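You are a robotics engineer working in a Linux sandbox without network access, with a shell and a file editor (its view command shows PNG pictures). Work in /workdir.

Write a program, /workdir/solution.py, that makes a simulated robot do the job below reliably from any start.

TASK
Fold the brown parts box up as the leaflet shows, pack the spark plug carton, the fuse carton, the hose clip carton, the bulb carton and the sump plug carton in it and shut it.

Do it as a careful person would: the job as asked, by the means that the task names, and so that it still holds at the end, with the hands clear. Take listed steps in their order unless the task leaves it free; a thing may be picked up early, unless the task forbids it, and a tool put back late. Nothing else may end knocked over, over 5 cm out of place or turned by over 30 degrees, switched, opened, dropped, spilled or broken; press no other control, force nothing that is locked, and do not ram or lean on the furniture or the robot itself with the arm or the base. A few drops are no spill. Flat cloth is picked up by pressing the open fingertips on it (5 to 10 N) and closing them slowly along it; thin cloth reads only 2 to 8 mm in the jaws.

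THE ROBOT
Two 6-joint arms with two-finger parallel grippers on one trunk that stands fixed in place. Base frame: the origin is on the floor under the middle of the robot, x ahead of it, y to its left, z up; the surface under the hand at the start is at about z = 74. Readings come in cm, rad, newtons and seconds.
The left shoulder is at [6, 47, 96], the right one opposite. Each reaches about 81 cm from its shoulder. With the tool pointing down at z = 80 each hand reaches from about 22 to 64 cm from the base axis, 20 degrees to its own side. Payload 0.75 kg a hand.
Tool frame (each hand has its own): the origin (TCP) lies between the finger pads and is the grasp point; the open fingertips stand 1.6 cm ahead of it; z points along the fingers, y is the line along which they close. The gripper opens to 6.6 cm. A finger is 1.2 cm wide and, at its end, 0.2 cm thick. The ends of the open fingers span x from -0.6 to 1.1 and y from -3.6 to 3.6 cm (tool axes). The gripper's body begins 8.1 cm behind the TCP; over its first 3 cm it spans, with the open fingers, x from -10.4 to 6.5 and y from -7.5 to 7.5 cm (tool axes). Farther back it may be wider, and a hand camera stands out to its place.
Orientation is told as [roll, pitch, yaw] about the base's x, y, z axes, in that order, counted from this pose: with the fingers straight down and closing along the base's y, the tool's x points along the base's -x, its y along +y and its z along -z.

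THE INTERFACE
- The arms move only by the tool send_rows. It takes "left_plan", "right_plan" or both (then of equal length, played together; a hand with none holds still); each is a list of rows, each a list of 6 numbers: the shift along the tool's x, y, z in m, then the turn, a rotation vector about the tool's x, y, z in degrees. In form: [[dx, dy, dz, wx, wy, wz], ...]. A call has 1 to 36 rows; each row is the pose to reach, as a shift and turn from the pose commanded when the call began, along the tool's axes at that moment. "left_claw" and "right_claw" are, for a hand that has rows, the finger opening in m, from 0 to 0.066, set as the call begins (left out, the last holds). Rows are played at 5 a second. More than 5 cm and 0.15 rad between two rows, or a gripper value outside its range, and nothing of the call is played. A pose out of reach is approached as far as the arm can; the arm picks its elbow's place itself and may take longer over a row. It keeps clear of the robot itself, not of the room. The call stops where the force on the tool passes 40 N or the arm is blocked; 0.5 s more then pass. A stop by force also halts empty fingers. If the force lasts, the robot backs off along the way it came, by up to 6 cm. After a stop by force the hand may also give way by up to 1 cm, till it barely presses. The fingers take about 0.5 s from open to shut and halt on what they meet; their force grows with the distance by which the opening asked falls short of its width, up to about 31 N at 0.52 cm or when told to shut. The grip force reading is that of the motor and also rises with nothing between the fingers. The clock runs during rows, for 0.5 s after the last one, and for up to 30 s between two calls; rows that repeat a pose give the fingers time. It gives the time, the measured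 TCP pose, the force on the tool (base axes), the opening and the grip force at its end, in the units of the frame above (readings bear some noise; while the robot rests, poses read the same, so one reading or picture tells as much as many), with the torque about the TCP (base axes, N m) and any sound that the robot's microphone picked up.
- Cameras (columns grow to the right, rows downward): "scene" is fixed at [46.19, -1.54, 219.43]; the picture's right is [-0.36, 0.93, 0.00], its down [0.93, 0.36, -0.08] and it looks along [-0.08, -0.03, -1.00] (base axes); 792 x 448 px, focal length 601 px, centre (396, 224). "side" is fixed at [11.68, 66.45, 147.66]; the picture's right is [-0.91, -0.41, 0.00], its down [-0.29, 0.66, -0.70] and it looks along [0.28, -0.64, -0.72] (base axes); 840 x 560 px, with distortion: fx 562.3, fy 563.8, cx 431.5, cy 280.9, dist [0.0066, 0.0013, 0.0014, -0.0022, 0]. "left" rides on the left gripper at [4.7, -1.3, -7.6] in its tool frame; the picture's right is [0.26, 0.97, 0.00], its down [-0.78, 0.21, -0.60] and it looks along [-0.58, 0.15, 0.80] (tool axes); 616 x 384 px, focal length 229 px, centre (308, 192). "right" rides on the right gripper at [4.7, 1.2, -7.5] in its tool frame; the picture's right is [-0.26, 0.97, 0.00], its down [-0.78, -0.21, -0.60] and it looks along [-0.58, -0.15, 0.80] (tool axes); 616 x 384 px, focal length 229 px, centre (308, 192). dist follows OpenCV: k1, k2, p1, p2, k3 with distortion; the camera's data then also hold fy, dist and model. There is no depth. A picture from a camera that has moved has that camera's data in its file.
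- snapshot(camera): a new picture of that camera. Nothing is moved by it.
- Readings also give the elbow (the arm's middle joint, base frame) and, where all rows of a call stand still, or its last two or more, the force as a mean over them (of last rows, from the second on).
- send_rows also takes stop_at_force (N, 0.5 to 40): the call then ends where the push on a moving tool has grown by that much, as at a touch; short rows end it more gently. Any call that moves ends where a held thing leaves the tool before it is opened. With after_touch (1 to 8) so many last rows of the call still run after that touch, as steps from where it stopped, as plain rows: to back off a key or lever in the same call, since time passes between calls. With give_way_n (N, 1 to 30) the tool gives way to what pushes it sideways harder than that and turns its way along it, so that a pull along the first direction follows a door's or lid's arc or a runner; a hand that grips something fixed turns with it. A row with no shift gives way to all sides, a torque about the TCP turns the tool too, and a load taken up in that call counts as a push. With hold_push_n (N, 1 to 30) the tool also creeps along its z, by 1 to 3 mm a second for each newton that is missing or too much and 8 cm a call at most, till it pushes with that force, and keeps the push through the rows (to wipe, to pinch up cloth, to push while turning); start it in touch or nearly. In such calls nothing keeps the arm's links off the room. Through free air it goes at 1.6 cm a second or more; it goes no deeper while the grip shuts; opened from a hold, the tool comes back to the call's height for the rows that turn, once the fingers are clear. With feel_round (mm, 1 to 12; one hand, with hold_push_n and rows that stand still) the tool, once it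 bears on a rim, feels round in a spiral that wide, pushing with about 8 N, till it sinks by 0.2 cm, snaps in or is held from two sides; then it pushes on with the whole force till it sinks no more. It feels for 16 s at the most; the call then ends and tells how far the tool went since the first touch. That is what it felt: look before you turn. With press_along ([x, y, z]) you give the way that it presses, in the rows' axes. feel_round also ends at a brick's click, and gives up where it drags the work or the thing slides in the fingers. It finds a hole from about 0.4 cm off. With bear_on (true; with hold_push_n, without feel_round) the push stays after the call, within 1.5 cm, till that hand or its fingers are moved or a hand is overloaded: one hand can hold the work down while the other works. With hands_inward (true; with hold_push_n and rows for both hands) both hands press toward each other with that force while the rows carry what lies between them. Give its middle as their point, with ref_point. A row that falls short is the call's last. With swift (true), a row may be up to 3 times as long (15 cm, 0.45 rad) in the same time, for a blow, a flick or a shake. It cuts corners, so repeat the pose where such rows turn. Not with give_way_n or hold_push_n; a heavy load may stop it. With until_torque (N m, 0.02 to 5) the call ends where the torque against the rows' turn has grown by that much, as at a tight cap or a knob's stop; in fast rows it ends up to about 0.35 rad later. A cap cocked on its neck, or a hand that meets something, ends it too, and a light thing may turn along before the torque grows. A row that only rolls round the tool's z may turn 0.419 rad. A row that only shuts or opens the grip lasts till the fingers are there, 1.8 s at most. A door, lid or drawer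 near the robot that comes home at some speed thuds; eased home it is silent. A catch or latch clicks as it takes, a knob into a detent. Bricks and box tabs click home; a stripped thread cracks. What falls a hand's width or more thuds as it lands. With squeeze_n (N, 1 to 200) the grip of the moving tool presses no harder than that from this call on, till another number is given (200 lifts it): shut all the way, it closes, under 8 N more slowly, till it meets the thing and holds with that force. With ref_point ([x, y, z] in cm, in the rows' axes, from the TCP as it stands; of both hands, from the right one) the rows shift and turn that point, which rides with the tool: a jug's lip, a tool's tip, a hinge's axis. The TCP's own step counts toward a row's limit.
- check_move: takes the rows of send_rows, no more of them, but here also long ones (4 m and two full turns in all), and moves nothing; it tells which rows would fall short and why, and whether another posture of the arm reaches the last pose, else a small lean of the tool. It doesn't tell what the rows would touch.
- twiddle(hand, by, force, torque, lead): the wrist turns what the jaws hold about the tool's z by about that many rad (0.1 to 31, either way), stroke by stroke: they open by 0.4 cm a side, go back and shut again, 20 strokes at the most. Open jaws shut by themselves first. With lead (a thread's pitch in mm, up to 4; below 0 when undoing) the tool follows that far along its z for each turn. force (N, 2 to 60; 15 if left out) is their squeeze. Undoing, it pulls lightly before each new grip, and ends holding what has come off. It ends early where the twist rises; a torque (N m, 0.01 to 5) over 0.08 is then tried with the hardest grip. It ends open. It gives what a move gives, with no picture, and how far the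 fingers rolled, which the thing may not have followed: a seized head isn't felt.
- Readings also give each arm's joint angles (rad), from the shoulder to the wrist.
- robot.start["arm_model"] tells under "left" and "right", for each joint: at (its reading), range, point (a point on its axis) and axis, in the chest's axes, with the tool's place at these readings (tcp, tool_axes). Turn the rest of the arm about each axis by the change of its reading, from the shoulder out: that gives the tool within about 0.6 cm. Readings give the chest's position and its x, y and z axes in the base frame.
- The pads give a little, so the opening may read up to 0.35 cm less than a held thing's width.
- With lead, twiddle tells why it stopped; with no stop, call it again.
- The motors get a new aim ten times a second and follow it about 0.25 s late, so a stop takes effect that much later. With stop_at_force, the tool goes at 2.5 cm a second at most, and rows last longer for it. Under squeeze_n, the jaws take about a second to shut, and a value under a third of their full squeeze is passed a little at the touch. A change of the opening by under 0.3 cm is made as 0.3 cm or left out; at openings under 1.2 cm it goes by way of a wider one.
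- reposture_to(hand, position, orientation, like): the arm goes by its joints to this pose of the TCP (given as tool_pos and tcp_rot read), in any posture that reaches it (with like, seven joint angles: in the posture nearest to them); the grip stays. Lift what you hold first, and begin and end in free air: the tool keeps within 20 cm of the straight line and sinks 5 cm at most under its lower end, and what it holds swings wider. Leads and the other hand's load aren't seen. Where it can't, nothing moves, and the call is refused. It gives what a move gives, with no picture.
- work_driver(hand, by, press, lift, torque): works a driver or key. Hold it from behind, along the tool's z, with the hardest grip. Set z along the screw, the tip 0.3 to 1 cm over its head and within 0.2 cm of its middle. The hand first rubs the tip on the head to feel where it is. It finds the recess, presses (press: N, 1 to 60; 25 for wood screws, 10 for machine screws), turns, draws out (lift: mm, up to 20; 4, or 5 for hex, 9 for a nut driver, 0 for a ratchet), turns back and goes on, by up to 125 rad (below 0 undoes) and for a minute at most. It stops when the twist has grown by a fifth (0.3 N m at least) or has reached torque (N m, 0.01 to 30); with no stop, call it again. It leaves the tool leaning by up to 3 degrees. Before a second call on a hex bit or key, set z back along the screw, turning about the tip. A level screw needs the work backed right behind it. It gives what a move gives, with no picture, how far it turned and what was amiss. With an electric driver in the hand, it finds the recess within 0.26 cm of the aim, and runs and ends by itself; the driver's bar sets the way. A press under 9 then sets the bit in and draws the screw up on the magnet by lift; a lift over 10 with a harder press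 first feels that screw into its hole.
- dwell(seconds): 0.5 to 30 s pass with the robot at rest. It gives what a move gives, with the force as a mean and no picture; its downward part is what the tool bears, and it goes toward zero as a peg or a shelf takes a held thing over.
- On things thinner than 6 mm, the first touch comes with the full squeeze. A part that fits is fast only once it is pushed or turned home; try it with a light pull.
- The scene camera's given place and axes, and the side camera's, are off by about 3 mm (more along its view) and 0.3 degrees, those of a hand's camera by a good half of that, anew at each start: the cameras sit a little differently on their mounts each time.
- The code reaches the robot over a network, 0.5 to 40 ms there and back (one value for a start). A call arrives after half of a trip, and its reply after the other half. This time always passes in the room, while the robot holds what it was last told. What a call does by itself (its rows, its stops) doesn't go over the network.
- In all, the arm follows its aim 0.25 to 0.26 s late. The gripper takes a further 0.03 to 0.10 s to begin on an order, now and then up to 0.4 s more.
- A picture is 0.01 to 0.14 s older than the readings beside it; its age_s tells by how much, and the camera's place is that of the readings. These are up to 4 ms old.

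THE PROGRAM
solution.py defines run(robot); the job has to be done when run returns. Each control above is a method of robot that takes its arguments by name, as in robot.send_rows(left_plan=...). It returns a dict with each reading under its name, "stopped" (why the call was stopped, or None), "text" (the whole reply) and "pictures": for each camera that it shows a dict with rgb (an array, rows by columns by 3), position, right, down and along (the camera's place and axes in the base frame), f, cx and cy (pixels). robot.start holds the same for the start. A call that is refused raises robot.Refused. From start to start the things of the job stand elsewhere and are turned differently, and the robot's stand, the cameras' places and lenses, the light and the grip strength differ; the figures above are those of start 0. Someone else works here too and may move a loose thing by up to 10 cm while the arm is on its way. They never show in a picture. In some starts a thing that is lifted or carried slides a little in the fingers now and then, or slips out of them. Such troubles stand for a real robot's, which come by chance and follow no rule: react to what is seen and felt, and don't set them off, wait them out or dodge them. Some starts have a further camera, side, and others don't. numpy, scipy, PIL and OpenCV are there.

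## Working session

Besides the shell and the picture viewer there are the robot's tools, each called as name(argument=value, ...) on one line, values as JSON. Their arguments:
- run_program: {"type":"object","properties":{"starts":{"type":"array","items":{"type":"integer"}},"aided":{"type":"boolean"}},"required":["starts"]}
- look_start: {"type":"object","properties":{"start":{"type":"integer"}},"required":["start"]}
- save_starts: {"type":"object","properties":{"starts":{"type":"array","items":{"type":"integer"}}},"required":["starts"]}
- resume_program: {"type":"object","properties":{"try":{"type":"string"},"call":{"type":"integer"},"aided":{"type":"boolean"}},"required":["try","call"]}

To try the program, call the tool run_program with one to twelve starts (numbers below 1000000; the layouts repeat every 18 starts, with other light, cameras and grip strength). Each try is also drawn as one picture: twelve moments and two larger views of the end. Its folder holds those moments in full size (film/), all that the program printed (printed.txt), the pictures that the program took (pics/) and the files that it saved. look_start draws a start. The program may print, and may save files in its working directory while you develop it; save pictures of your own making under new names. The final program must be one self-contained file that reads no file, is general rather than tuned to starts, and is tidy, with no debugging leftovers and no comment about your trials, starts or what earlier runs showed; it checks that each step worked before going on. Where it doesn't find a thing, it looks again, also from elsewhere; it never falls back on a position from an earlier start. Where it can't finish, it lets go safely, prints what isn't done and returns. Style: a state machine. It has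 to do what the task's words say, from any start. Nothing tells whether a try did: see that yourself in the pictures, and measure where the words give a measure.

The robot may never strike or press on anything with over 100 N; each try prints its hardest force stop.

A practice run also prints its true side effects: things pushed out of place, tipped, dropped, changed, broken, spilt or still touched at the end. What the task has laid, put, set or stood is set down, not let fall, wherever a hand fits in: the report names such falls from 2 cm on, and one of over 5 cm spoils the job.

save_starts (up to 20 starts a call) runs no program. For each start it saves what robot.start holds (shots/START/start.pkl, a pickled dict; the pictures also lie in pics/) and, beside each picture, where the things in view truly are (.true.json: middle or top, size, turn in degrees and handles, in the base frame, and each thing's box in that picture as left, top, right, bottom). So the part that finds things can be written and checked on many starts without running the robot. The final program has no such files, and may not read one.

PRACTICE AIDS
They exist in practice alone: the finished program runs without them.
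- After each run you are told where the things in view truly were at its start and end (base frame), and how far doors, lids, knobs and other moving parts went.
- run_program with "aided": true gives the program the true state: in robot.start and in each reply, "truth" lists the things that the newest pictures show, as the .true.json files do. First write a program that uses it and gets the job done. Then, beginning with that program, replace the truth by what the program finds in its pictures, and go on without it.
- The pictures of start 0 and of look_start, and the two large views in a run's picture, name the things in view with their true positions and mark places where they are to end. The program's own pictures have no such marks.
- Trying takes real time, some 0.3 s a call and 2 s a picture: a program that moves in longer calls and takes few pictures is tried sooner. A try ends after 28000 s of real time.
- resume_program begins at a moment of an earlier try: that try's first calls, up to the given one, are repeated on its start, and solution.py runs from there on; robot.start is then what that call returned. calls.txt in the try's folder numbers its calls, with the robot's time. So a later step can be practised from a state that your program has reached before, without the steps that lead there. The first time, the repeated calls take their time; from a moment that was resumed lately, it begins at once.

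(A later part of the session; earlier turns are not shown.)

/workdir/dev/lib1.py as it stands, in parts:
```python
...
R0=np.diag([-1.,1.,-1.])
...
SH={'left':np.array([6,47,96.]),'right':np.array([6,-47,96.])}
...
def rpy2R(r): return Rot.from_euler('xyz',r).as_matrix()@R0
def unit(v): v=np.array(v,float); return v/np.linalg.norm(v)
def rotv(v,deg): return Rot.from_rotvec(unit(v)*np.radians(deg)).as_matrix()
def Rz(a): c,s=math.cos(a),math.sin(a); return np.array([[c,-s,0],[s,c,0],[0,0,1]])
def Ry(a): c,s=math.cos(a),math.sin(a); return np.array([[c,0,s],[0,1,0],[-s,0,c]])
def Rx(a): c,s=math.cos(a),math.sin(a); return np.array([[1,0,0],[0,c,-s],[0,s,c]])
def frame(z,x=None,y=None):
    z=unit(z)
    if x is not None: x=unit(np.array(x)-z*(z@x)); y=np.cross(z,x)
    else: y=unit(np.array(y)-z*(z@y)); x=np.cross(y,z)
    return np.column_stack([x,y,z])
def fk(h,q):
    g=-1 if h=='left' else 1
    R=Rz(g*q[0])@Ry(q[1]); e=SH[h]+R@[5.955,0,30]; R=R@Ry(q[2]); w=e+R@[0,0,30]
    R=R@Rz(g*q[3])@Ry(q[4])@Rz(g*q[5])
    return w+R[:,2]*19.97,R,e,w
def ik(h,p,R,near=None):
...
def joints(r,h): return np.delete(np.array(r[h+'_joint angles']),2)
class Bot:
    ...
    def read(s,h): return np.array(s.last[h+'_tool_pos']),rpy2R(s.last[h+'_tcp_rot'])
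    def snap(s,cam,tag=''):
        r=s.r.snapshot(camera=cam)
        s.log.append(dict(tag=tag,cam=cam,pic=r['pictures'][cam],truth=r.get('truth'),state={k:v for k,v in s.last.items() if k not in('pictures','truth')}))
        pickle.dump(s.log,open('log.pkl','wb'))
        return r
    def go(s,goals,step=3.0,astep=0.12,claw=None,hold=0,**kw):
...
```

View /workdir/dev/v.png

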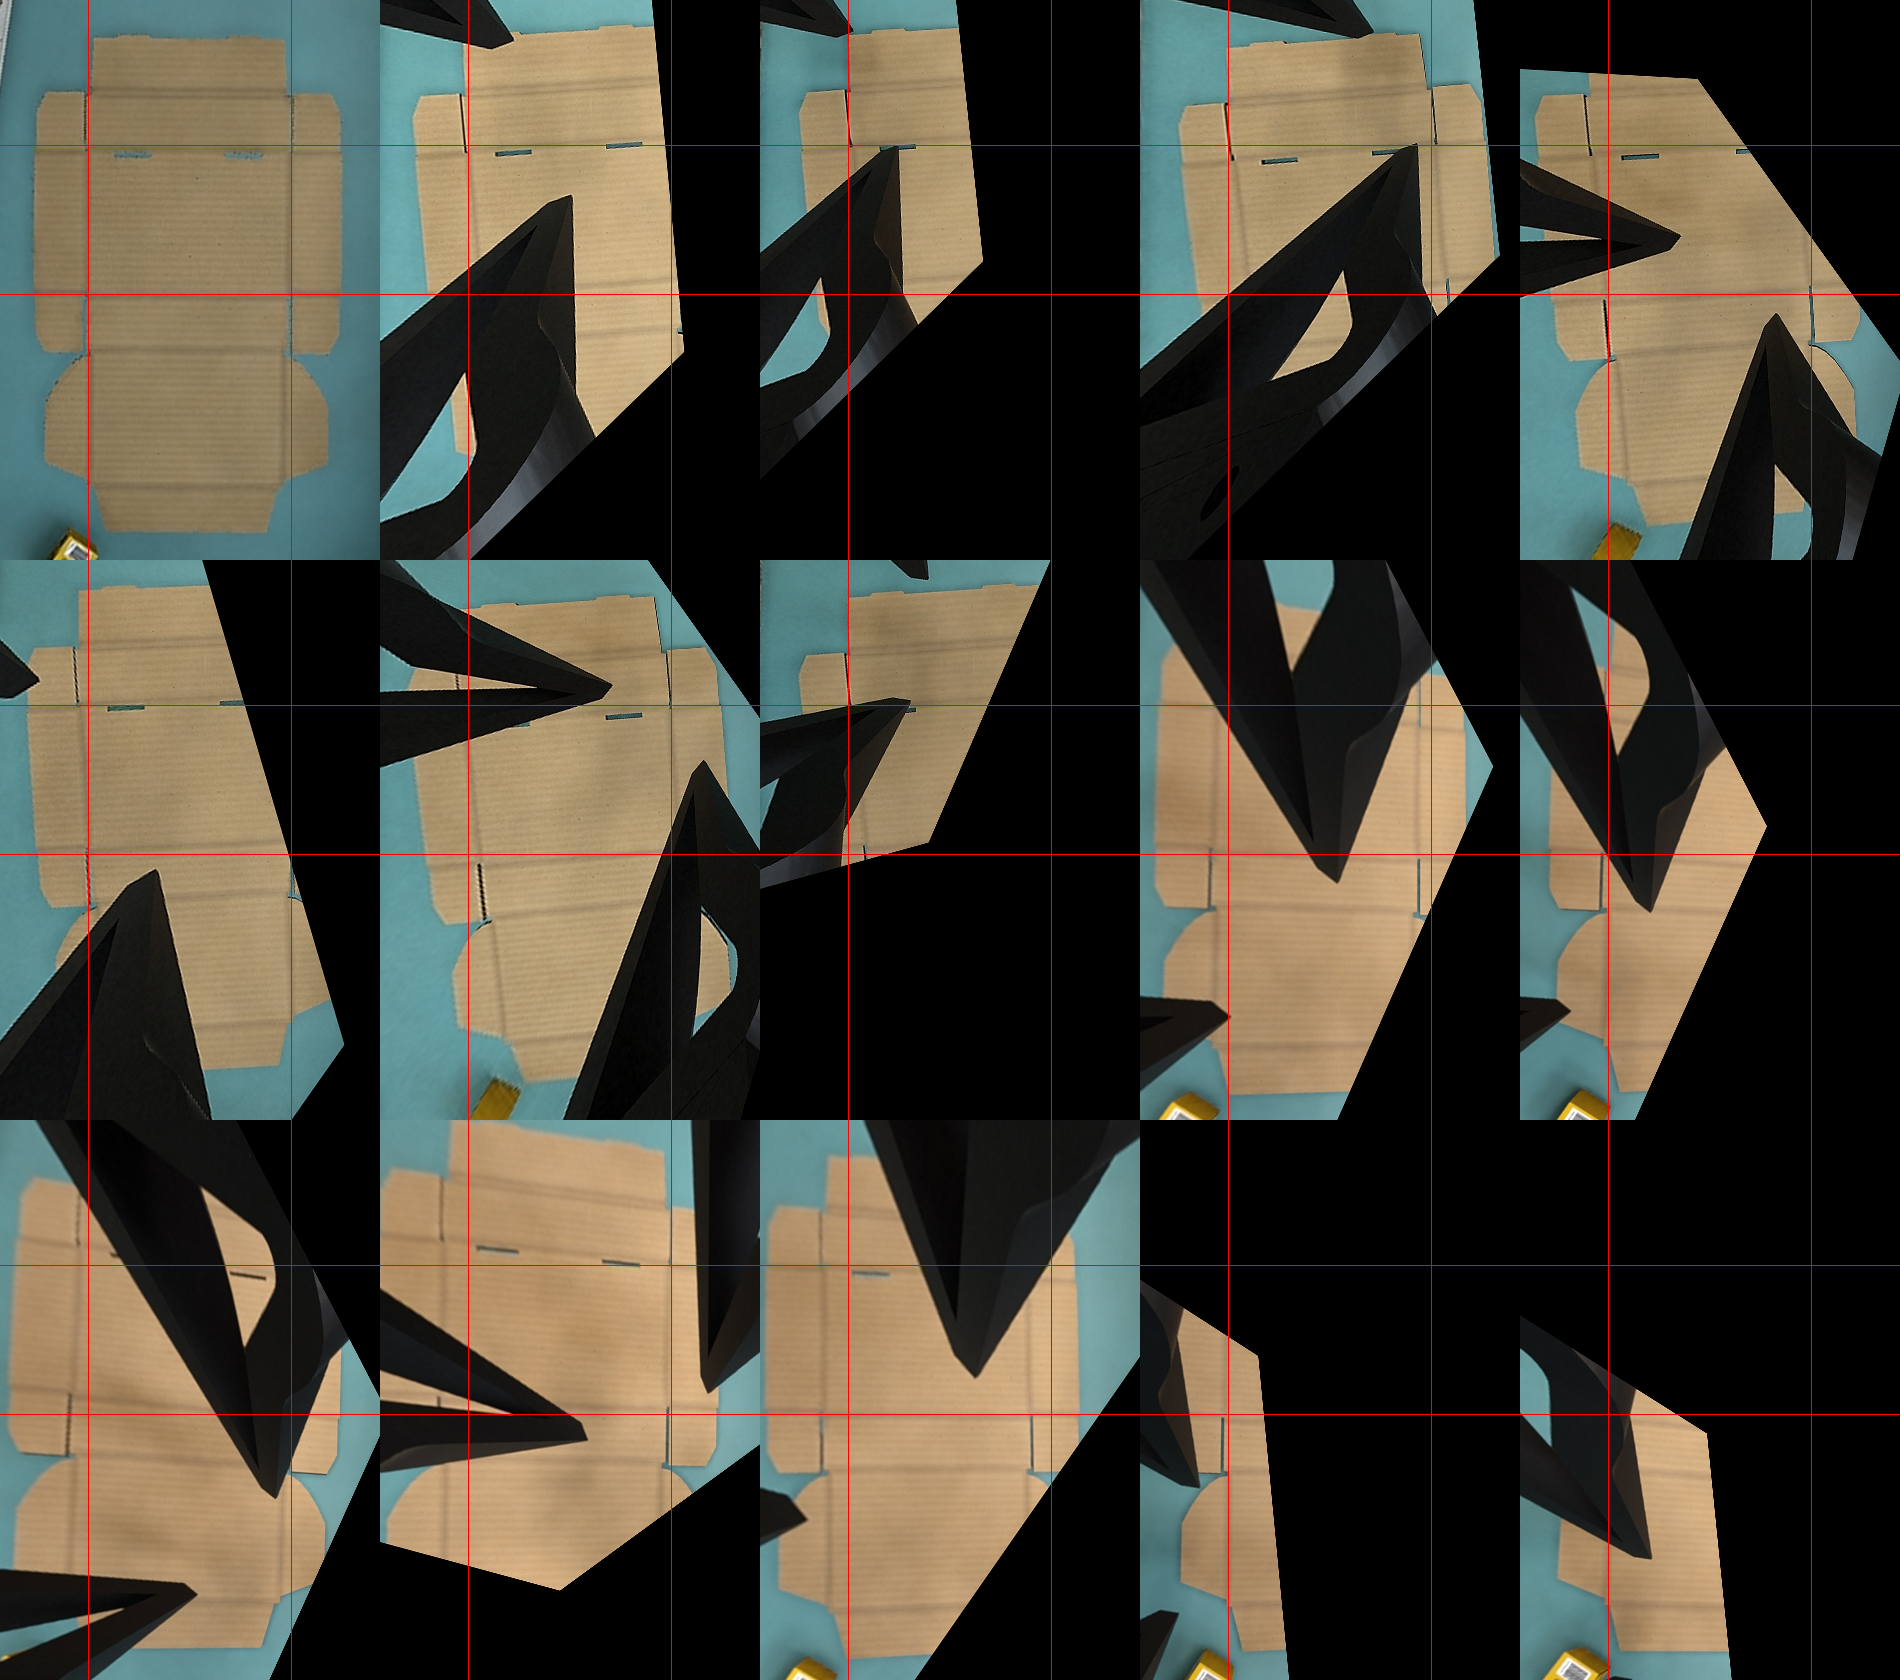

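```bash
cd /workdir; cat > dev/mosaic.py <<'E'
import sys,glob; sys.path.insert(0,'dev')
from lib1 import *
L=pickle.load(open('runs/003_start9/log.pkl','rb'))
def proj(pic,P):
    d=P-pic['position']; z=d@pic['along']
    return np.stack([d@pic['right']/z*pic['f']+pic['cx'],d@pic['down']/z*pic['f']+pic['cy']],-1)
S=20
u,v=np.meshgrid((np.arange(760)+.5)/S-19,(np.arange(1120)+.5)/S-22)
def ortho(pic,c,yaw):
    R=Rz(np.radians(yaw)); P=c+u[...,None]*R[:,0]+v[...,None]*R[:,1]
    uv=proj(pic,P).astype(np.float32)
    im=cv2.remap(pic['rgb'],uv[...,0]-.5,uv[...,1]-.5,cv2.INTER_CUBIC).astype(np.float32)
    s=im.sum(2)+1; ch=(im[...,0]-im[...,2])/s
    med=np.median(s[(ch>0.1)]); card=np.median(ch[ch>0.1]); 
    ok=(s>0.55*med)&((ch>card*0.6)|((im[...,1]-im[...,0])/s>0.04))
    ok=cv2.morphologyEx(ok.astype(np.uint8),cv2.MORPH_CLOSE,np.ones((13,13))); ok=cv2.erode(ok,np.ones((11,11)))
    d=(im[...,0]-im[...,2])/med; a=np.median(d[(ch>card*.6)&(ok>0)]); b=np.median(d[(ch<0)&(ok>0)])
    return im/med*400,np.clip((d-b)/(a-b),-0.2,1.2).astype(np.float32),ok
items=[]
for l in L:
    if l['cam']=='scene': ref=ortho(l['pic'],np.array([43.3,3.7,74.25]),171)
for i in range(18):
    s=pickle.load(open(f'shots/{i}/start.pkl','rb')); b=[t for f in glob.glob(f'shots/{i}/pics/*.true.json') for t in json.load(open(f))['things'] if t['name']=='brown parts box'][0]
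    items.append(ortho(s['pictures']['scene'],np.array(b['centre'])+[0,0,.15],b['yaw']))
def align(T,it,mode):
    W=np.eye(3,dtype=np.float32) if mode==cv2.MOTION_HOMOGRAPHY else np.eye(2,3,dtype=np.float32)
    for sg in (20,8,3):
        k=it[2].astype(np.float32); I=cv2.GaussianBlur(it[1]*k,(0,0),sg)/(cv2.GaussianBlur(k,(0,0),sg)+1e-3)
        m=cv2.erode(it[2],np.ones((sg,sg)))
        cc,W=cv2.findTransformECC(cv2.GaussianBlur(T,(0,0),sg),I,W,mode if sg<20 or mode!=cv2.MOTION_HOMOGRAPHY else mode,(3,60,1e-5),m,1)
    f=cv2.warpPerspective if mode==cv2.MOTION_HOMOGRAPHY else cv2.warpAffine
    return cc,W,[f(x,W,(760,1120),flags=cv2.INTER_LINEAR|cv2.WARP_INVERSE_MAP) for x in it]
T=ref[1]
for rep in range(2):
    A=0;B=0;N=1e-3
    for it in items+[ref]:
        try: cc,W,(im,d,ok)=align(T,it,cv2.MOTION_EUCLIDEAN)
        except Exception as e: continue
        if cc<0.96: continue
        A=A+im*ok[...,None];B=B+d*ok;N=N+ok
    T=(B/N).astype(np.float32); M=A/N[...,None]
    # symmetrise
    cc,W,(im,d,ok)=align(T,(M[:,::-1].astype(np.float32).copy(),T[:,::-1].copy(),np.ones_like(ref[2])),cv2.MOTION_EUCLIDEAN)
    W2=(W+np.eye(2,3))/2; T=cv2.warpAffine(T,W2,(760,1120),borderMode=cv2.BORDER_REPLICATE); M=cv2.warpAffine(M,W2,(760,1120),borderMode=cv2.BORDER_REPLICATE); print(W)
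    T=((T+T[:,::-1])/2).astype(np.float32); M=(M+M[:,::-1])/2
A=0;N=1e-3
for l in L:
    if l['tag']=='blank' and l['cam']=='left':
        it=ortho(l['pic'],np.array([43.3,3.7,74.25]),171)
        try: cc,W,(im,d,ok)=align(T,it,cv2.MOTION_HOMOGRAPHY)
        except Exception as e: continue
        print(cc)
        if cc>0.97: A=A+im*ok[...,None]; N=N+ok
H=A/N[...,None]
pickle.dump((T,M,H),open('dev/mosaic.pkl','wb'))
g=M.sum(2)[:,330:430].mean(1); g=g-cv2.GaussianBlur(g,(0,0),12).ravel()
print('creases y',[(i+.5)/S-22 for i in range(5,1115) if g[i]<-5 and g[i]==g[i-5:i+6].min()])
c=cv2.findContours((cv2.resize(T,None,fx=2,fy=2)>.5).astype(np.uint8),cv2.RETR_LIST,cv2.CHAIN_APPROX_NONE)[0]
for k in c:
    if len(k)>60:
        p=(cv2.approxPolyDP(k,2.5,True)[:,0]+.5)/40-[19,22]; print(p[p[:,0]>0].round(2).tolist())
cv2.imwrite('dev/v.png',np.hstack([M,H])[:,:,::-1].clip(0,255).astype(np.uint8))
E
python3 dev/mosaic.py
```

```text
[[ 1.    0.01  3.73]
 [-0.01  1.    5.29]]
[[ 1.    0.   -0.5 ]
 [-0.    1.    0.34]]
0.9978906871692593
0.9971599458144076
0.9970769725299157
0.9869133654273072
0.9971002211986707
0.9944461091975269
0.9970223782605064
creases y [-21.375, -18.525, -17.725, -16.975, -16.125, -15.425, -14.625, -13.175, -12.375, -10.875, -10.125, -9.375, -8.575, -7.175000000000001, -5.274999999999999, -4.524999999999999, -3.7250000000000014, -2.9750000000000014, -2.1750000000000007, -1.4250000000000007, -0.6750000000000007, 0.07499999999999929, 0.875, 1.625, 2.375, 3.1750000000000007, 3.9250000000000007, 4.675000000000001, 5.475000000000001, 6.225000000000001, 7.675000000000001, 9.524999999999999, 10.274999999999999, 11.024999999999999, 13.024999999999999, 14.924999999999997, 15.674999999999997, 16.475, 17.275, 18.025, 18.775, 19.525, 20.325000000000003, 21.075000000000003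, 21.825000000000003, 22.625, 23.375, 24.174999999999997, 24.924999999999997, 26.775, 28.075000000000003, 29.625, 31.475]
[[3.89, -6.56], [4.04, -6.74], [4.24, -6.79], [6.86, -6.79], [7.19, -6.71], [7.29, -6.46], [6.99, -6.29], [4.16, -6.29], [3.99, -6.36]]
[]
[[7.46, 31.26], [7.89, 31.19], [8.09, 30.99], [9.11, 27.21], [9.36, 26.89], [9.64, 26.71], [9.94, 26.11], [13.74, 24.56], [14.14, 24.26], [14.21, 24.04], [14.21, 18.81], [14.09, 18.29], [13.31, 16.76], [12.19, 15.11], [11.21, 14.16], [10.64, 13.81], [9.99, 13.61], [9.84, 13.44], [9.84, 13.21], [10.31, 12.79], [10.66, 13.24], [10.96, 13.31], [13.79, 13.31], [14.16, 13.24], [14.51, 12.86], [15.26, 11.21], [15.29, 7.61], [15.46, 6.91], [15.49, 5.31], [15.46, -6.49], [15.26, -7.34], [15.26, -10.69], [15.16, -11.06], [14.46, -12.46], [14.09, -12.81], [11.01, -12.86], [10.74, -12.81], [10.34, -12.56], [10.19, -12.56], [9.94, -12.76], [9.84, -13.36], [9.64, -17.66], [9.56, -18.01], [9.24, -18.26], [7.66, -18.29], [6.89, -18.56], [5.76, -18.59], [4.31, -18.56], [3.54, -18.29]]
```

View /workdir/dev/v.png

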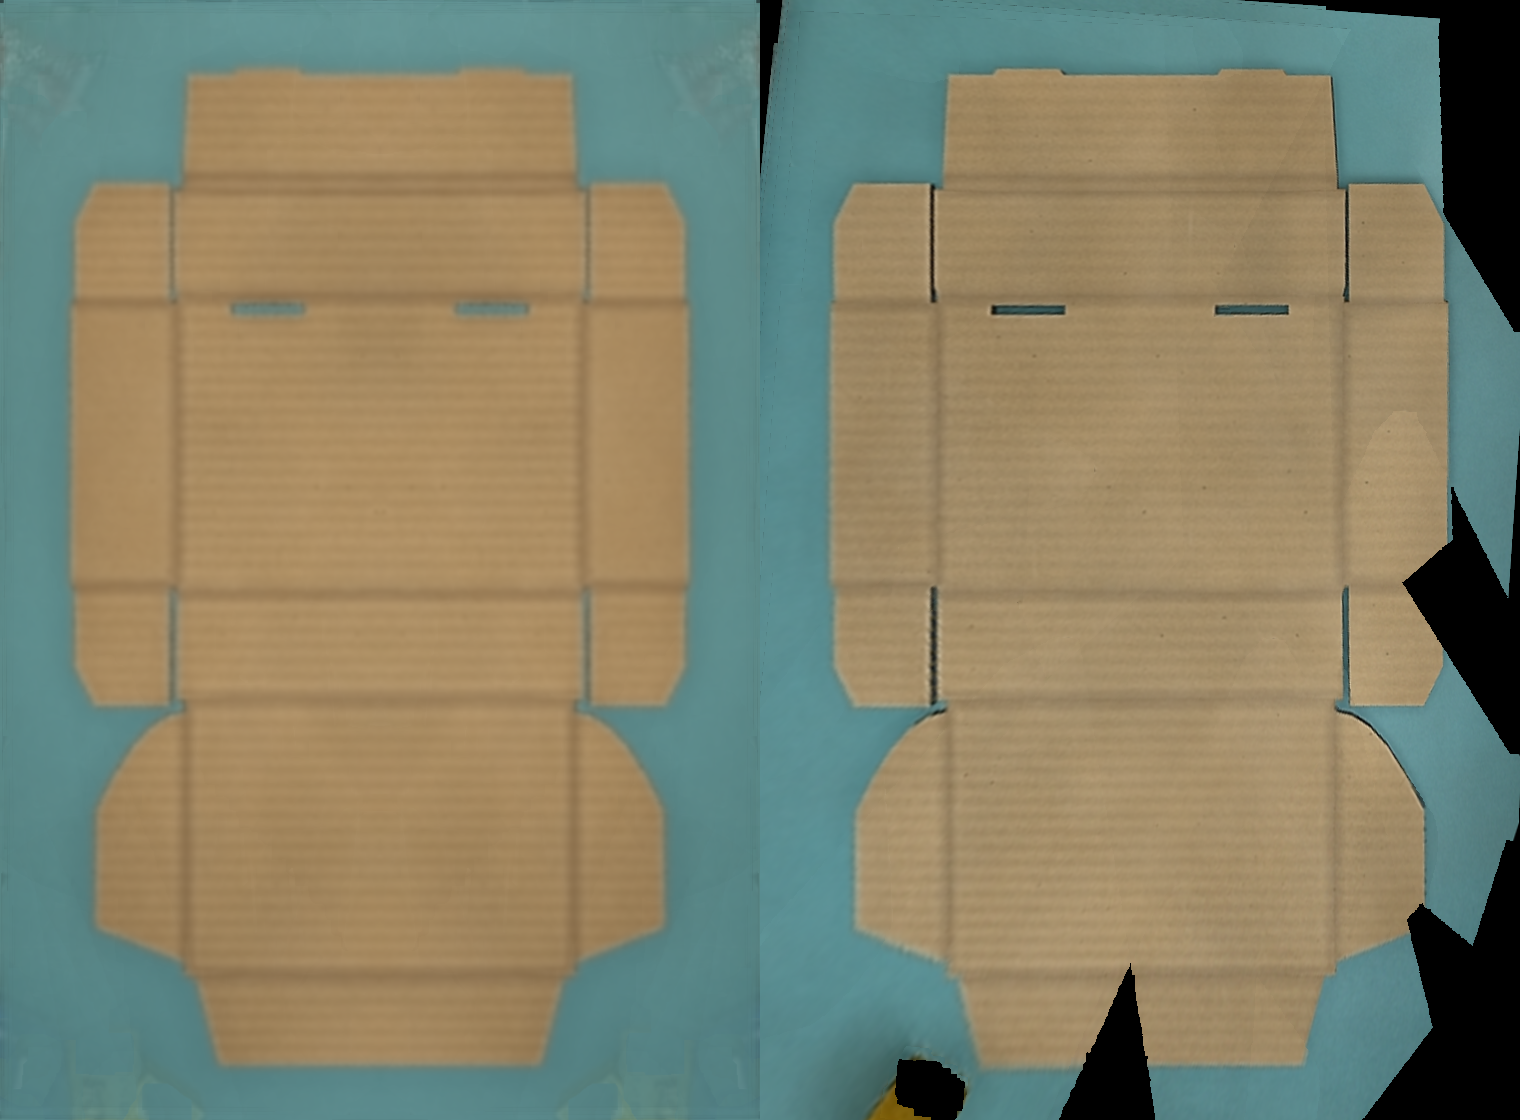

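```bash
cd /workdir; cat > dev/vis1.py <<'E'
from lib1 import *
TH=0.3
def mirror(p): return [(-x,y) for x,y in p][::-1]
def whole(p): return p+mirror(p)
def _panels():
    P={}
    P['floor']=(None,None,None,whole([(10.17,-7.42),(10.17,7.42)]))
    P['front']=('floor',(0,-7.42),(-1,0),whole([(10.2,-12.72),(10.2,-7.42)]))
    P['top']=('front',(0,-12.72),(-1,0),whole([(9.85,-13.4),(9.85,-12.72)]))
    P['inner']=('top',(0,-13.4),(-1,0),whole([(3.8,-18.57),(4.0,-18.87),(7.2,-18.87),(7.4,-18.57),(9.62,-18.57),(9.85,-13.4)]))
    P['back']=('floor',(0,7.42),(1,0),whole([(10.2,7.42),(10.2,12.69)]))
    P['lid']=('back',(0,12.69),(1,0),whole([(9.75,12.69),(9.75,26.49)]))
    P['flap']=('lid',(0,26.49),(1,0),whole([(9.2,26.49),(8.05,31.0)]))
    for s,g in (('+',1),('-',-1)):
        m=(lambda p:p) if g>0 else mirror
        P['side'+s]=('floor',(g*10.17,0),(0,-g),m([(10.17,-7.09),(15.48,-7.09),(15.48,7.09),(10.17,7.09)]))
        P['fear'+s]=('side'+s,(0,-7.09),(-1,0),m([(10.48,-13.08),(14.25,-13.08),(15.27,-11.15),(15.27,-7.09),(10.48,-7.09)]))
        P['bear'+s]=('side'+s,(0,7.09),(1,0),m([(10.48,7.09),(15.27,7.09),(15.27,11.15),(14.25,13.08),(10.48,13.08)]))
        P['wing'+s]=('lid',(g*9.69,0),(0,-g),m([(9.69,13.25),(10.64,13.5),(11.3,13.95),(12.19,14.85),(13.3,16.5),(14.2,18.2),(14.2,24.15),(9.69,25.95)]))
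    return {n:dict(parent=a,at=None if b is None else np.array([*b,TH/2]),axis=None if c is None else np.array([*c,0.]),poly=np.array(d)) for n,(a,b,c,d) in P.items()}
PANELS=_panels(); NAMES=list(PANELS)
TRUE={'front':'front wall','top':'wall top','inner':'inner wall','back':'back wall','lid':'lid','flap':'lid flap','side+':'right side','side-':'left side','fear+':'right front ear','fear-':'left front ear','bear+':'right back ear','bear-':'left back ear','wing+':'right lid wing','wing-':'left lid wing'}
def frames(ang):
    F={}
    for n,p in PANELS.items():
        if p['parent'] is None: F[n]=(np.eye(3),np.zeros(3)); continue
        R,t=F[p['parent']]; a=math.radians(ang.get(n,0)); H=Rx(a*p['axis'][0]) if p['axis'][0] else Ry(a*p['axis'][1])
        F[n]=(R@H,t+R@(p['at']-H@p['at']))
    return F
def _samples(step=0.5):
    I,P,T=[],[],[]
    for i,n in enumerate(NAMES):
        poly=PANELS[n]['poly']
        for a,b in zip(poly,np.roll(poly,-1,0)):
            L=np.linalg.norm(b-a); k=int(L/step)
            for j in range(k): I.append(i);P.append(a+(b-a)*(j+.5)/k);T.append((b-a)/L)
    for g in (1,-1):
        for x in np.arange(4.1,7.3,.5):
            I+=[0,0];P+=[(g*x,-6.56),(g*x,-7.08)];T+=[(1,0),(-1,0)]
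    P=np.c_[np.array(P),np.full(len(I),TH/2)];T=np.c_[np.array(T),np.zeros(len(I))]
    return np.array(I),P,T,np.c_[T[:,1],-T[:,0],T[:,2]]
SI,SP,ST,SO=_samples()
def inpoly(poly,p):
    a=poly[None];b=np.roll(poly,-1,0)[None];x=p[:,0,None];y=p[:,1,None]
    with np.errstate(all='ignore'):
        return (((a[...,1]>y)!=(b[...,1]>y))&(x<a[...,0]+(y-a[...,1])*(b[...,0]-a[...,0])/(b[...,1]-a[...,1]))).sum(1)%2==1
def cast(F,eye,P,skip=None):
    """distance ratio to, and index of, the first panel on the rays eye->P"""
    best=np.full(len(P),np.inf);who=np.full(len(P),-1)
    for i,n in enumerate(NAMES):
        R,t=F[n];e=R.T@(eye-t);d=(P-eye)@R
        with np.errstate(all='ignore'): s=(TH/2-e[2])/d[:,2]
        q=e[:2]+s[:,None]*d[:,:2]
        ok=(s>0)&(s<best)&inpoly(PANELS[n]['poly'],q)
        if i==0: ok&=~((abs(abs(q[:,0])-5.6)<1.8)&(abs(q[:,1]+6.82)<.26))
        if skip is not None: ok&=skip!=i
        best[ok]=s[ok];who[ok]=i
    return best,who
class View:
    def __init__(s,pic):
        s.pic=pic; s.p=np.array(pic['position'],float); M=np.column_stack([pic['right'],pic['down'],pic['along']]); s.R=Rot.from_matrix(M).as_matrix()
        im=cv2.GaussianBlur(pic['rgb'].astype(np.float32),(0,0),.6); s.sum=im.sum(2); s.d=im[...,0]-im[...,2]; s.c=s.d/(s.sum+40)
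    def px(s,C):
        k=s.pic; z=np.maximum(C[...,2],.5); x=C[...,0]/z;y=C[...,1]/z
        if 'dist' in k:
            k1,k2,p1,p2,k3=k['dist'];r=x*x+y*y;g=1+r*(k1+r*(k2+r*k3))
            x,y=x*g+2*p1*x*y+p2*(r+2*x*x),y*g+p1*(r+2*y*y)+2*p2*x*y
        return np.stack([x*k['f']+k['cx']-.5,y*k.get('fy',k['f'])+k['cy']-.5],-1)
    def get(s,im,uv): return cv2.remap(im,uv[...,0].astype(np.float32),uv[...,1].astype(np.float32),cv2.INTER_LINEAR,borderMode=cv2.BORDER_CONSTANT,borderValue=0)
def place(F,idx,P,vec=False):
    R=np.array([F[n][0] for n in NAMES])[idx]; out=np.einsum('nij,nj->ni',R,P)
    return out if vec else out+np.array([F[n][1] for n in NAMES])[idx]
def outline(v,F,eye,R):
    """visible silhouette samples; eye,R = camera in the box frame"""
    P=place(F,SI,SP);O=place(F,SI,SO,1);T=place(F,SI,ST,1);N=np.cross(O,T)
    m=np.cross(T,P-eye);m/=np.linalg.norm(m,axis=1)[:,None];m*=np.sign((m*O).sum(1))[:,None]
    side=np.sign((m*N).sum(1)); loc=SP+np.c_[0*side,0*side,side*TH/2*.6]; P=place(F,SI,loc)
    C=(P-eye)@R; uv=v.px(C); h,w=v.c.shape
    ok=(C[:,2]>2)&(uv[:,0]>3)&(uv[:,0]<w-4)&(uv[:,1]>3)&(uv[:,1]<h-4)
    k=np.flatnonzero(ok)
    s,_=cast(F,eye,P[k],SI[k]); k=k[s>1-.6/C[k,2]]
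    s,who=cast(F,eye,P[k]+m[k]*.2); _,who2=cast(F,eye,P[k]+m[k]*.38); k=k[(who<0)&(who2<0)]
    t=v.px((P[k]+T[k]*.05-eye)@R)-uv[k]; n=np.c_[t[:,1],-t[:,0]]; n/=np.linalg.norm(n,axis=1)[:,None]+1e-9
    n*=np.sign(((v.px((P[k]+m[k]*.05-eye)@R)-uv[k])*n).sum(1))[:,None]
    return k,loc[k],uv[k],n
def search(v,uv,n,rng):
    t=np.arange(-rng-4,rng+4.01,.5); g=uv[:,None]+n[:,None]*t[None,:,None]
    c=v.get(v.c,g);d=v.get(v.d,g)
    ok=(c[:,2:-14]>.09)&(np.minimum(c[:,12:-4],c[:,15:-1])<-.035)
    e=np.where(ok,d[:,6:-10]-d[:,10:-6],0); tt=t[8:-8]
    pk=(e>8)&(e>=np.roll(e,1,1))&(e>=np.roll(e,-1,1))
    j=np.argmax(pk*e*np.exp(-(tt/rng)**2),1); i=np.arange(len(j)); good=pk[i,j]
    w=e[i[:,None],np.clip(j[:,None]+np.arange(-2,3),0,len(tt)-1)].clip(0)**2
    return good,tt[j]+.5*(w@np.arange(-2,3))/(w.sum(1)+1e-9)
def fit_cam(v,ang,eye,R,pivot,sp=1.0,sr=5.0,ranges=(40,30,20,12,8,5,4,3)):
    F=frames(ang); x=np.zeros(6); sig=np.r_[[sp]*3,[np.radians(sr)]*3]
    def cam(x):
        D=Rot.from_rotvec(x[3:]).as_matrix(); return pivot+D@(eye-pivot)+x[:3],D@R
    for rng in ranges:
        e,Rc=cam(x); k,loc,uv,n=outline(v,F,e,Rc)
        if len(k)<10: return None
        g,t=search(v,uv,n,rng)
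        if g.sum()<10: return None
        P=place(F,SI[k][g],loc[g]);n=n[g];tgt=uv[g]+n*t[g,None]
        def res(x):
            e,Rc=cam(x); return ((v.px((P-e)@Rc)-tgt)*n).sum(1)
        for it in range(4):
            r=res(x);J=np.stack([(res(x+d)-r)/1e-4 for d in np.eye(6)*1e-4],1)
            sc=max(.7,rng/6);w=1/(1+(r/sc)**2)/sc**2/4
            H=J.T@(J*w[:,None])+np.diag(sig**-2); x=x-np.linalg.solve(H,J.T@(w*r)+x/sig**2)
    r=res(x)
    return dict(x=x,cam=cam(x),n=int((abs(r)<1.5).sum()),tot=len(k),rms=float(np.sqrt(np.mean(r[abs(r)<1.5]**2))),H=H)
def truth_box(truth):
    T={t['name']:t for t in (truth['things'] if isinstance(truth,dict) else truth)}
    b=T.get('brown parts box')
    ang={n:T['brown parts box '+m]['now'] for n,m in TRUE.items() if 'brown parts box '+m in T}
    return b,ang,T
E
cat > dev/t1.py <<'E'
import sys; sys.path.insert(0,'dev')
from vis1 import *
L=pickle.load(open('runs/003_start9/log.pkl','rb'))
l=[l for l in L if l['cam']=='scene'][0]
b,ang,T=truth_box(l['truth'])
d=np.array(T['brown parts box lid']['centre'])-T['brown parts box inner wall']['centre']; yaw=math.atan2(d[1],d[0])-np.pi/2; print(np.degrees(yaw)%360)
c=np.array([43.3,3.7,74.0]); B=Rz(yaw)
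for l in L:
    if l['tag']=='blank' or l['cam']=='scene':
        v=View(l['pic']); h=l['cam']; t0=time.time()
        if h=='scene': print(fit_cam(v,{},B.T@(v.p-c),B.T@v.R,np.zeros(3))['x']); continue
        p=np.array(l['state'][h+'_tool_pos']);R=rpy2R(l['state'][h+'_tcp_rot'])
        f=fit_cam(v,{},B.T@(v.p-c),B.T@v.R,B.T@(p-c),2,10)
        if not f: print('none'); continue
        dp=B@f['x'][:3];dr=np.degrees(B@f['x'][3:]); sd=np.sqrt(np.diag(np.linalg.inv(f['H'])))
        print(h,f['n'],f['tot'],'%.2f'%f['rms'],'dp',dp,'dr',dr,'tool dp',R.T@dp,'dr',R.T@dr,'sd %.2f %.2f'%(sd[:3].max(),np.degrees(sd[3:].max())),joints(l['state'],h),'%.2f'%(time.time()-t0))
E
python3 dev/t1.py
```

```text
171.4612975872888
[ 0.18 -0.34  0.53 -0.01  0.    0.  ]
left 129 190 0.19 dp [-0.28  0.04  0.14] dr [-1.68  1.03  4.25] tool dp [ 0.27 -0.1  -0.14] dr [ 1.98  0.08 -4.25] sd 0.16 0.32 [0.73 0.52 1.36 0.   1.26 0.23] 0.09
left 83 127 0.20 dp [-0.34  0.07  0.19] dr [-1.93  0.37  4.11] tool dp [ 0.34 -0.11 -0.19] dr [ 1.9  -0.64 -4.09] sd 0.18 0.70 [0.62 0.78 1.1  0.   1.27 0.1 ] 0.07
left 169 229 0.30 dp [-0.34  0.07  0.21] dr [-1.42  0.79  4.86] tool dp [ 0.33 -0.1  -0.2 ] dr [ 1.68 -0.   -4.84] sd 0.06 0.18 [0.76 0.42 1.77 0.   0.97 0.24] 0.10
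left 170 227 0.29 dp [-0.24  0.14  0.12] dr [-1.3   1.37  4.05] tool dp [ 0.24 -0.13 -0.12] dr [ 1.87 -0.41 -4.04] sd 0.05 0.13 [ 0.97  0.91  0.85 -0.01  1.39 -0.07] 0.10
left 173 225 0.25 dp [-0.19  0.    0.19] dr [-1.51  1.25  3.21] tool dp [ 0.14 -0.12 -0.19] dr [ 1.98  0.   -3.2 ] sd 0.16 0.29 [ 0.83  0.88  0.44 -0.01  1.83  0.12] 0.10
left 221 342 0.31 dp [-0.29  0.16  0.18] dr [-1.2   1.01  4.82] tool dp [ 0.29 -0.17 -0.18] dr [ 1.54 -0.5  -4.8 ] sd 0.04 0.11 [ 0.9   0.49  1.66 -0.    1.01 -0.13] 0.12
left 69 116 0.18 dp [-0.52 -0.06  0.16] dr [-1.45 -0.02  4.13] tool dp [ 0.52 -0.06 -0.16] dr [ 1.46 -0.03 -4.12] sd 0.28 1.00 [0.66 0.66 1.33 0.   1.16 0.65] 0.07
right 150 243 0.18 dp [-0.03 -0.46 -0.01] dr [2.36 4.25 0.1 ] tool dp [ 0.25 -0.38  0.01] dr [-4.15  2.53 -0.1 ] sd 0.11 0.24 [0.76 0.47 1.44 0.01 1.24 0.24] 0.11
right 91 145 0.19 dp [-0.02 -0.43  0.01] dr [ 2.73  3.55 -0.06] tool dp [ 0.23 -0.36 -0.01] dr [-4.14  1.71  0.04] sd 0.12 0.61 [0.64 0.71 1.23 0.01 1.21 0.11] 0.08
right 179 260 0.30 dp [ 0.08 -0.58 -0.02] dr [ 1.61  4.1  -1.01] tool dp [ 0.22 -0.54  0.02] dr [-3.46  2.73  0.98] sd 0.04 0.14 [0.85 0.4  1.8  0.01 0.95 0.31] 0.12
right 142 236 0.21 dp [ 0.15 -0.74  0.04] dr [ 0.92  4.62 -0.28] tool dp [ 0.56 -0.51 -0.04] dr [-4.45  1.55  0.29] sd 0.07 0.16 [ 1.02  0.64  1.35  0.    1.15 -0.02] 0.11
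right 190 250 0.21 dp [ 0.03 -0.51  0.05] dr [2.23 4.75 1.31] tool dp [ 0.32 -0.41 -0.04] dr [-4.75  2.15 -1.45] sd 0.20 0.40 [0.83 0.55 1.08 0.01 1.55 0.12] 0.11
right 56 95 0.46 dp [-0.21 -0.07  0.07] dr [1.69 1.83 0.44] tool dp [ 0.21 -0.07 -0.07] dr [-1.7   1.82 -0.45] sd 0.25 1.25 [0.56 0.79 1.07 0.01 1.28 0.56] 0.06
right 51 99 0.15 dp [-0.1  -0.41 -0.39] dr [ 2.87  1.87 -0.39] tool dp [ 0.1  -0.41  0.39] dr [-2.88  1.87  0.34] sd 0.52 3.09 [0.55 0.5  1.65 0.01 1.01 0.55] 0.06
```

```bash
cd /workdir; cat > dev/t2.py <<'E'
import sys; sys.path.insert(0,'dev')
from vis1 import *
out=[]
for i,cam in ((0,'scene'),(5,'side'),(9,'scene'),(3,'side')):
    s=pickle.load(open(f'shots/{i}/start.pkl','rb')); v=View(s['pictures'][cam]); im=(255*(s['pictures'][cam]['rgb'][:,:,::-1]/255.)**.6).astype(np.uint8).copy()
    for (x,z),col in (((18,85),(0,0,255)),((18,82),(0,255,0)),((18,74),(255,0,0))):
        P=np.array([[x,y,z] for y in range(-60,61,5)],float); uv=v.px((P-v.p)@v.R)
        for u in uv: cv2.circle(im,(int(u[0]),int(u[1])),1,col,-1)
    o=np.zeros((560,840,3),np.uint8); o[:im.shape[0],:im.shape[1]]=im; out.append(o)
cv2.imwrite('dev/v.png',np.vstack([np.hstack(out[:2]),np.hstack(out[2:])]))
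E
python3 dev/t2.py
```

```text
(no output)
```

View /workdir/dev/v.png

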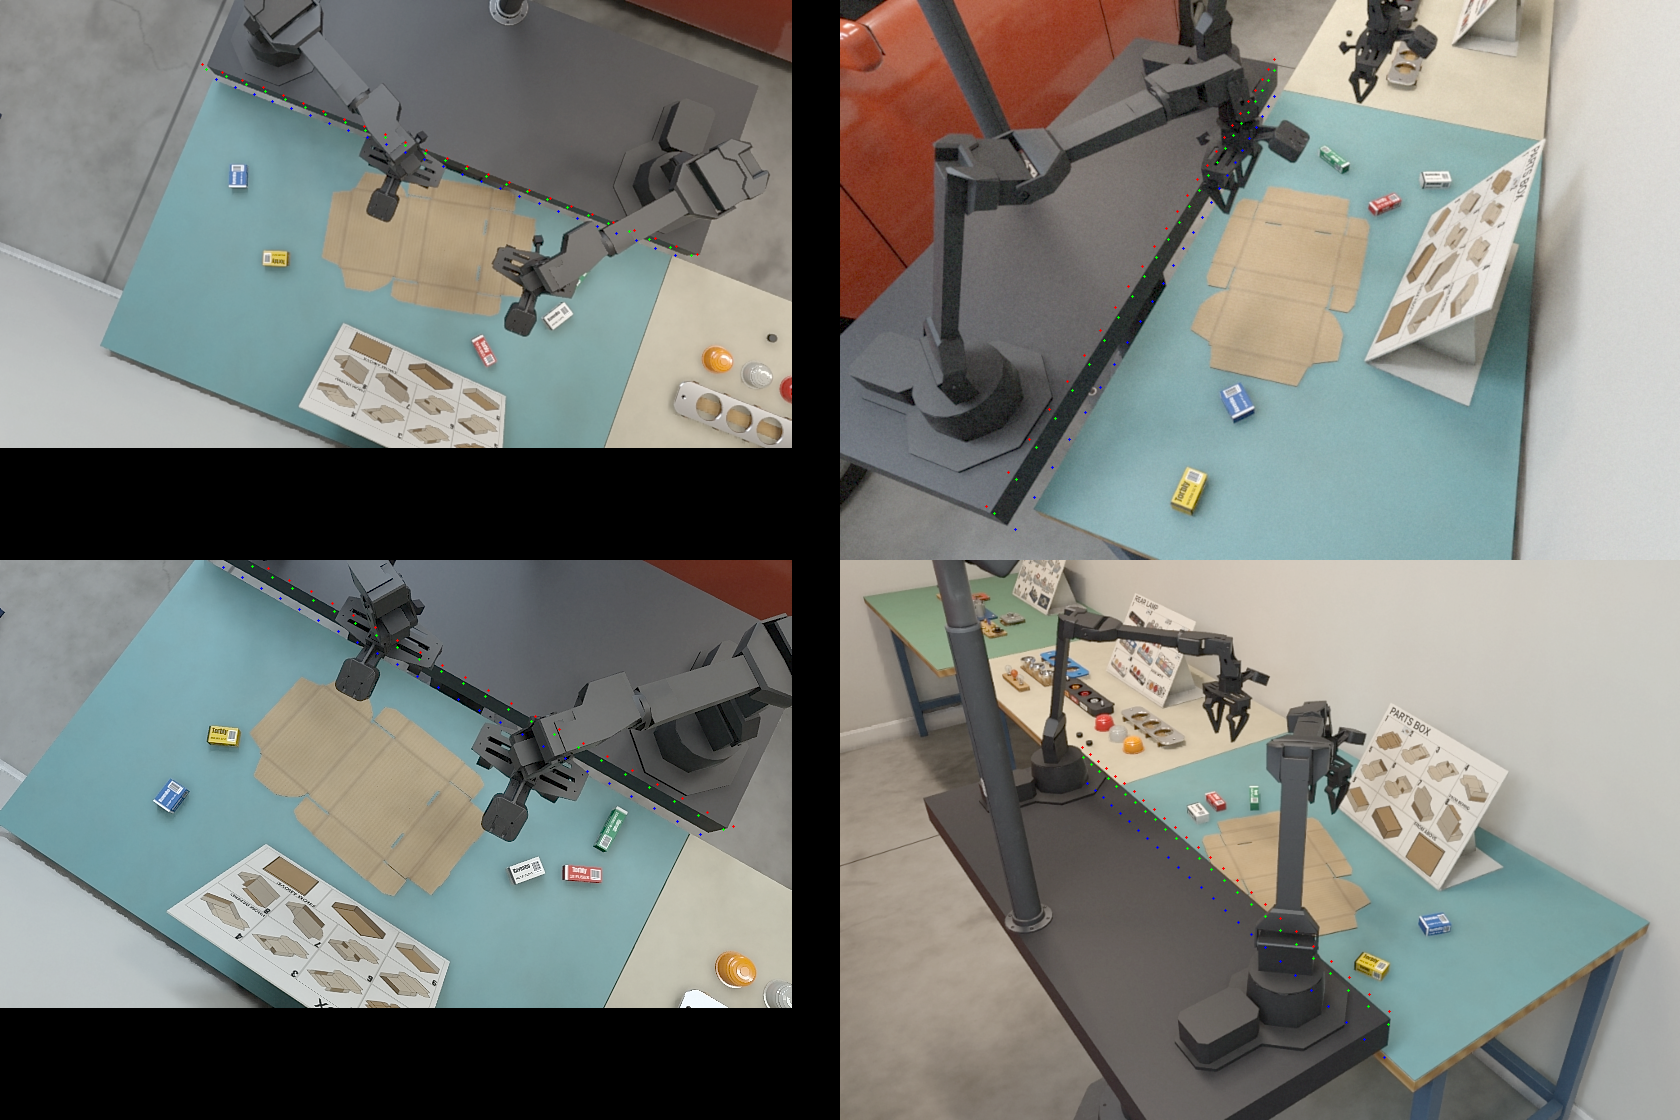

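```bash
cd /workdir; cat > solution.py <<'E'
import sys; sys.path.insert(0,'/workdir/dev')
from vis1 import *
def run(robot):
    sys.stdout=open('out.txt','w')
    b=Bot(robot); rng=np.random.default_rng(1); data=[]
    def jgo(h,p,R,**kw):
        qa=ik(h,*b.cmd[h],near=joints(b.last,h)); qb=ik(h,p,R,near=qa); p0,Ra=b.cmd[h]
        for n in range(2,36):
            P=[fk(h,qa+(qb-qa)*k/n)[:2] for k in range(n+1)]
            if all(np.linalg.norm(x[0]-y[0])<3.5 and Rot.from_matrix(x[1].T@y[1]).magnitude()<.14 for x,y in zip(P,P[1:])): break
        rows=[[float(z) for z in np.r_[Ra.T@(x-p0)/100,Rot.from_matrix(Ra.T@y).as_rotvec(degrees=True)]] for x,y in P[1:]+P[-1:]]
        before=joints(b.last,h); b.last=robot.send_rows(**{h+'_plan':rows},**kw); b.cmd[h]=P[-1]
        data.append(dict(h=h,cmd=qb,prev=qa,before=before,q=joints(b.last,h),F=b.last[h+'_ft_force'],M=b.last[h+'_moment'],pos=b.read(h)))
        pickle.dump(data,open('data.pkl','wb')); print(b.last['stopped'],[l for l in b.last['text'].split('\n') if not l.startswith(('left','right','chest','clock'))],flush=True)
    b.go({'left':([25,45,105],R0),'right':([25,-45,105],R0)}); r=b.snap('scene')
    c=np.array(truth_box(r['truth'])[0]['centre'])
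    for h,g in (('left',1),('right',-1)):
        k=0
        while k<16:
            p=c+[rng.uniform(-12,10),g*rng.uniform(-4,18),rng.uniform(9,18)]
            out=unit(np.r_[(p-SH[h])[:2],0]); z=unit(np.array([0,0,-1])+out*rng.uniform(-.1,.7)+np.cross([0,0,1],out)*rng.uniform(-.5,.5))
            R=frame(z,x=rotv([0,0,1],rng.uniform(-100,100))@-out); q=ik(h,p,R)
            if q is None or q[2]<.45 or q[4]<.4 or abs(q[5])>2.4 or q[1]>1.15: continue
            v=View(b.last['pictures'][h] if b.last['pictures'] else robot.start['pictures'][h]); e=p+R@[4.7,0,-7.6]; a=R@[-.3,0,.95]; t=e+a*(74-e[2])/a[2]
            if np.linalg.norm(t-c)>13: continue
            jgo(h,p,R); b.snap(h,'blank'); k+=1
            for j in range(2):
                jgo(h,p+rng.normal(size=3)*.8,Rot.from_rotvec(rng.normal(size=3)*.02).as_matrix()@R)
        jgo(h,np.array([25,g*45,105.]),R0)
E
```

```text
(no output)
```

run_program(starts=[2], aided=true)

```text
start 2: the program ran to its end; ended at 184 s after 132 calls; force stops 0; side effects: none; picture: runs/004_start2/film.png
truly, at the start (base frame, cm): brown parts box middle [41.0, 2.0, 74.1], turned 172.0 degrees; spark plug carton middle [27.0, 41.8, 75.1], turned 19.0 degrees; brown parts box inside top [40.9, 1.8, 74.3], turned 172.0 degrees; fuse carton middle [42.8, 44.6, 75.0], turned 35.0 degrees; hose clip carton middle [54.2, 31.7, 75.2], turned 151.0 degrees; bulb carton middle [44.2, -41.0, 75.1], turned -85.0 degrees; sump plug carton middle [33.6, -35.9, 75.1], turned 161.0 degrees; brown parts box back wall middle [39.5, -8.0, 74.1], turned to -0.0 degrees (shut 90.0, open 0.0); brown parts box right back ear middle [26.9, -6.1, 74.1], turned to 0.0 degrees (shut 90.0, open 0.0); brown parts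 box right side middle [28.3, 3.8, 74.1], turned to 0.0 degrees (shut 90.0, open 0.0); brown parts box lid middle [38.2, -17.5, 74.1], turned to -0.0 degrees (shut 90.0, open 0.0); brown parts box right lid wing middle [26.5, -16.1, 74.1], turned to 0.0 degrees (shut 90.0, open 0.0); brown parts box inner wall middle [43.3, 17.8, 74.1], turned to -0.0 degrees (shut 90.0, open 0.0); brown parts box right front ear middle [29.7, 13.7, 74.1], turned to -0.0 degrees (shut 90.0, open 0.0); brown parts box wall top middle [42.9, 14.9, 74.1], turned to -0.0 degrees (shut 90.0, open 0.0); brown parts box left back ear middle [52.2, -9.8, 74.1], turned to 0.0 degrees (shut 90.0, open 0.0)
truly, at the end (base frame, cm): brown parts box middle [41.0, 2.0, 74.1], turned 172.0 degrees; spark plug carton middle [27.0, 41.8, 75.1], turned 19.0 degrees; brown parts box inside top [40.9, 1.8, 74.3], turned 172.0 degrees; fuse carton middle [42.8, 44.6, 75.0], turned 35.0 degrees; hose clip carton middle [54.2, 31.7, 75.2], turned 151.0 degrees; bulb carton middle [44.2, -41.0, 75.1], turned -85.0 degrees; sump plug carton middle [33.6, -35.9, 75.1], turned 161.0 degrees; brown parts box lid flap middle [36.8, -26.5, 74.1], turned to 0.0 degrees (shut 90.0, open 0.0); brown parts box right lid wing middle [26.5, -16.1, 74.1], turned to 0.0 degrees (shut 90.0, open 0.0); brown parts box lid middle [38.2, -17.5, 74.1], turned to -0.0 degrees (shut 90.0, open 0.0); brown parts box right front ear middle [29.7, 13.7, 74.1], turned to -0.0 degrees (shut 90.0, open 0.0); amber lens middle [37.8, 76.2, 75.9], turned -90.0 degrees; brown parts box inner wall middle [43.3, 17.8, 74.1], turned to -0.0 degrees (shut 90.0, open 0.0)
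truly, parts that move: brown parts box back wall turns from 90 (shut) to 0 (open) degrees: -0 at the start, -0 to -0 on the way, -0 at the end; brown parts box right back ear turns from 90 (shut) to 0 (open) degrees: 0 at the start, 0 to 0 on the way, 0 at the end; brown parts box right side turns from 90 (shut) to 0 (open) degrees: 0 at the start, 0 to 0 on the way, 0 at the end; brown parts box lid turns from 90 (shut) to 0 (open) degrees: -0 at the start, -0 to -0 on the way, -0 at the end; brown parts box right lid wing turns from 90 (shut) to 0 (open) degrees: 0 at the start, 0 to 0 on the way, 0 at the end; brown parts box inner wall turns from 90 (shut) to 0 (open) degrees: -0 at the start, -0 to -0 on the way, -0 at the end; brown parts box right front ear turns from 90 (shut) to 0 (open) degrees: -0 at the start, -0 to -0 on the way, -0 at the end; brown parts box wall top turns from 90 (shut) to 0 (open) degrees: -0 at the start, -0 to -0 on the way, -0 at the end
```

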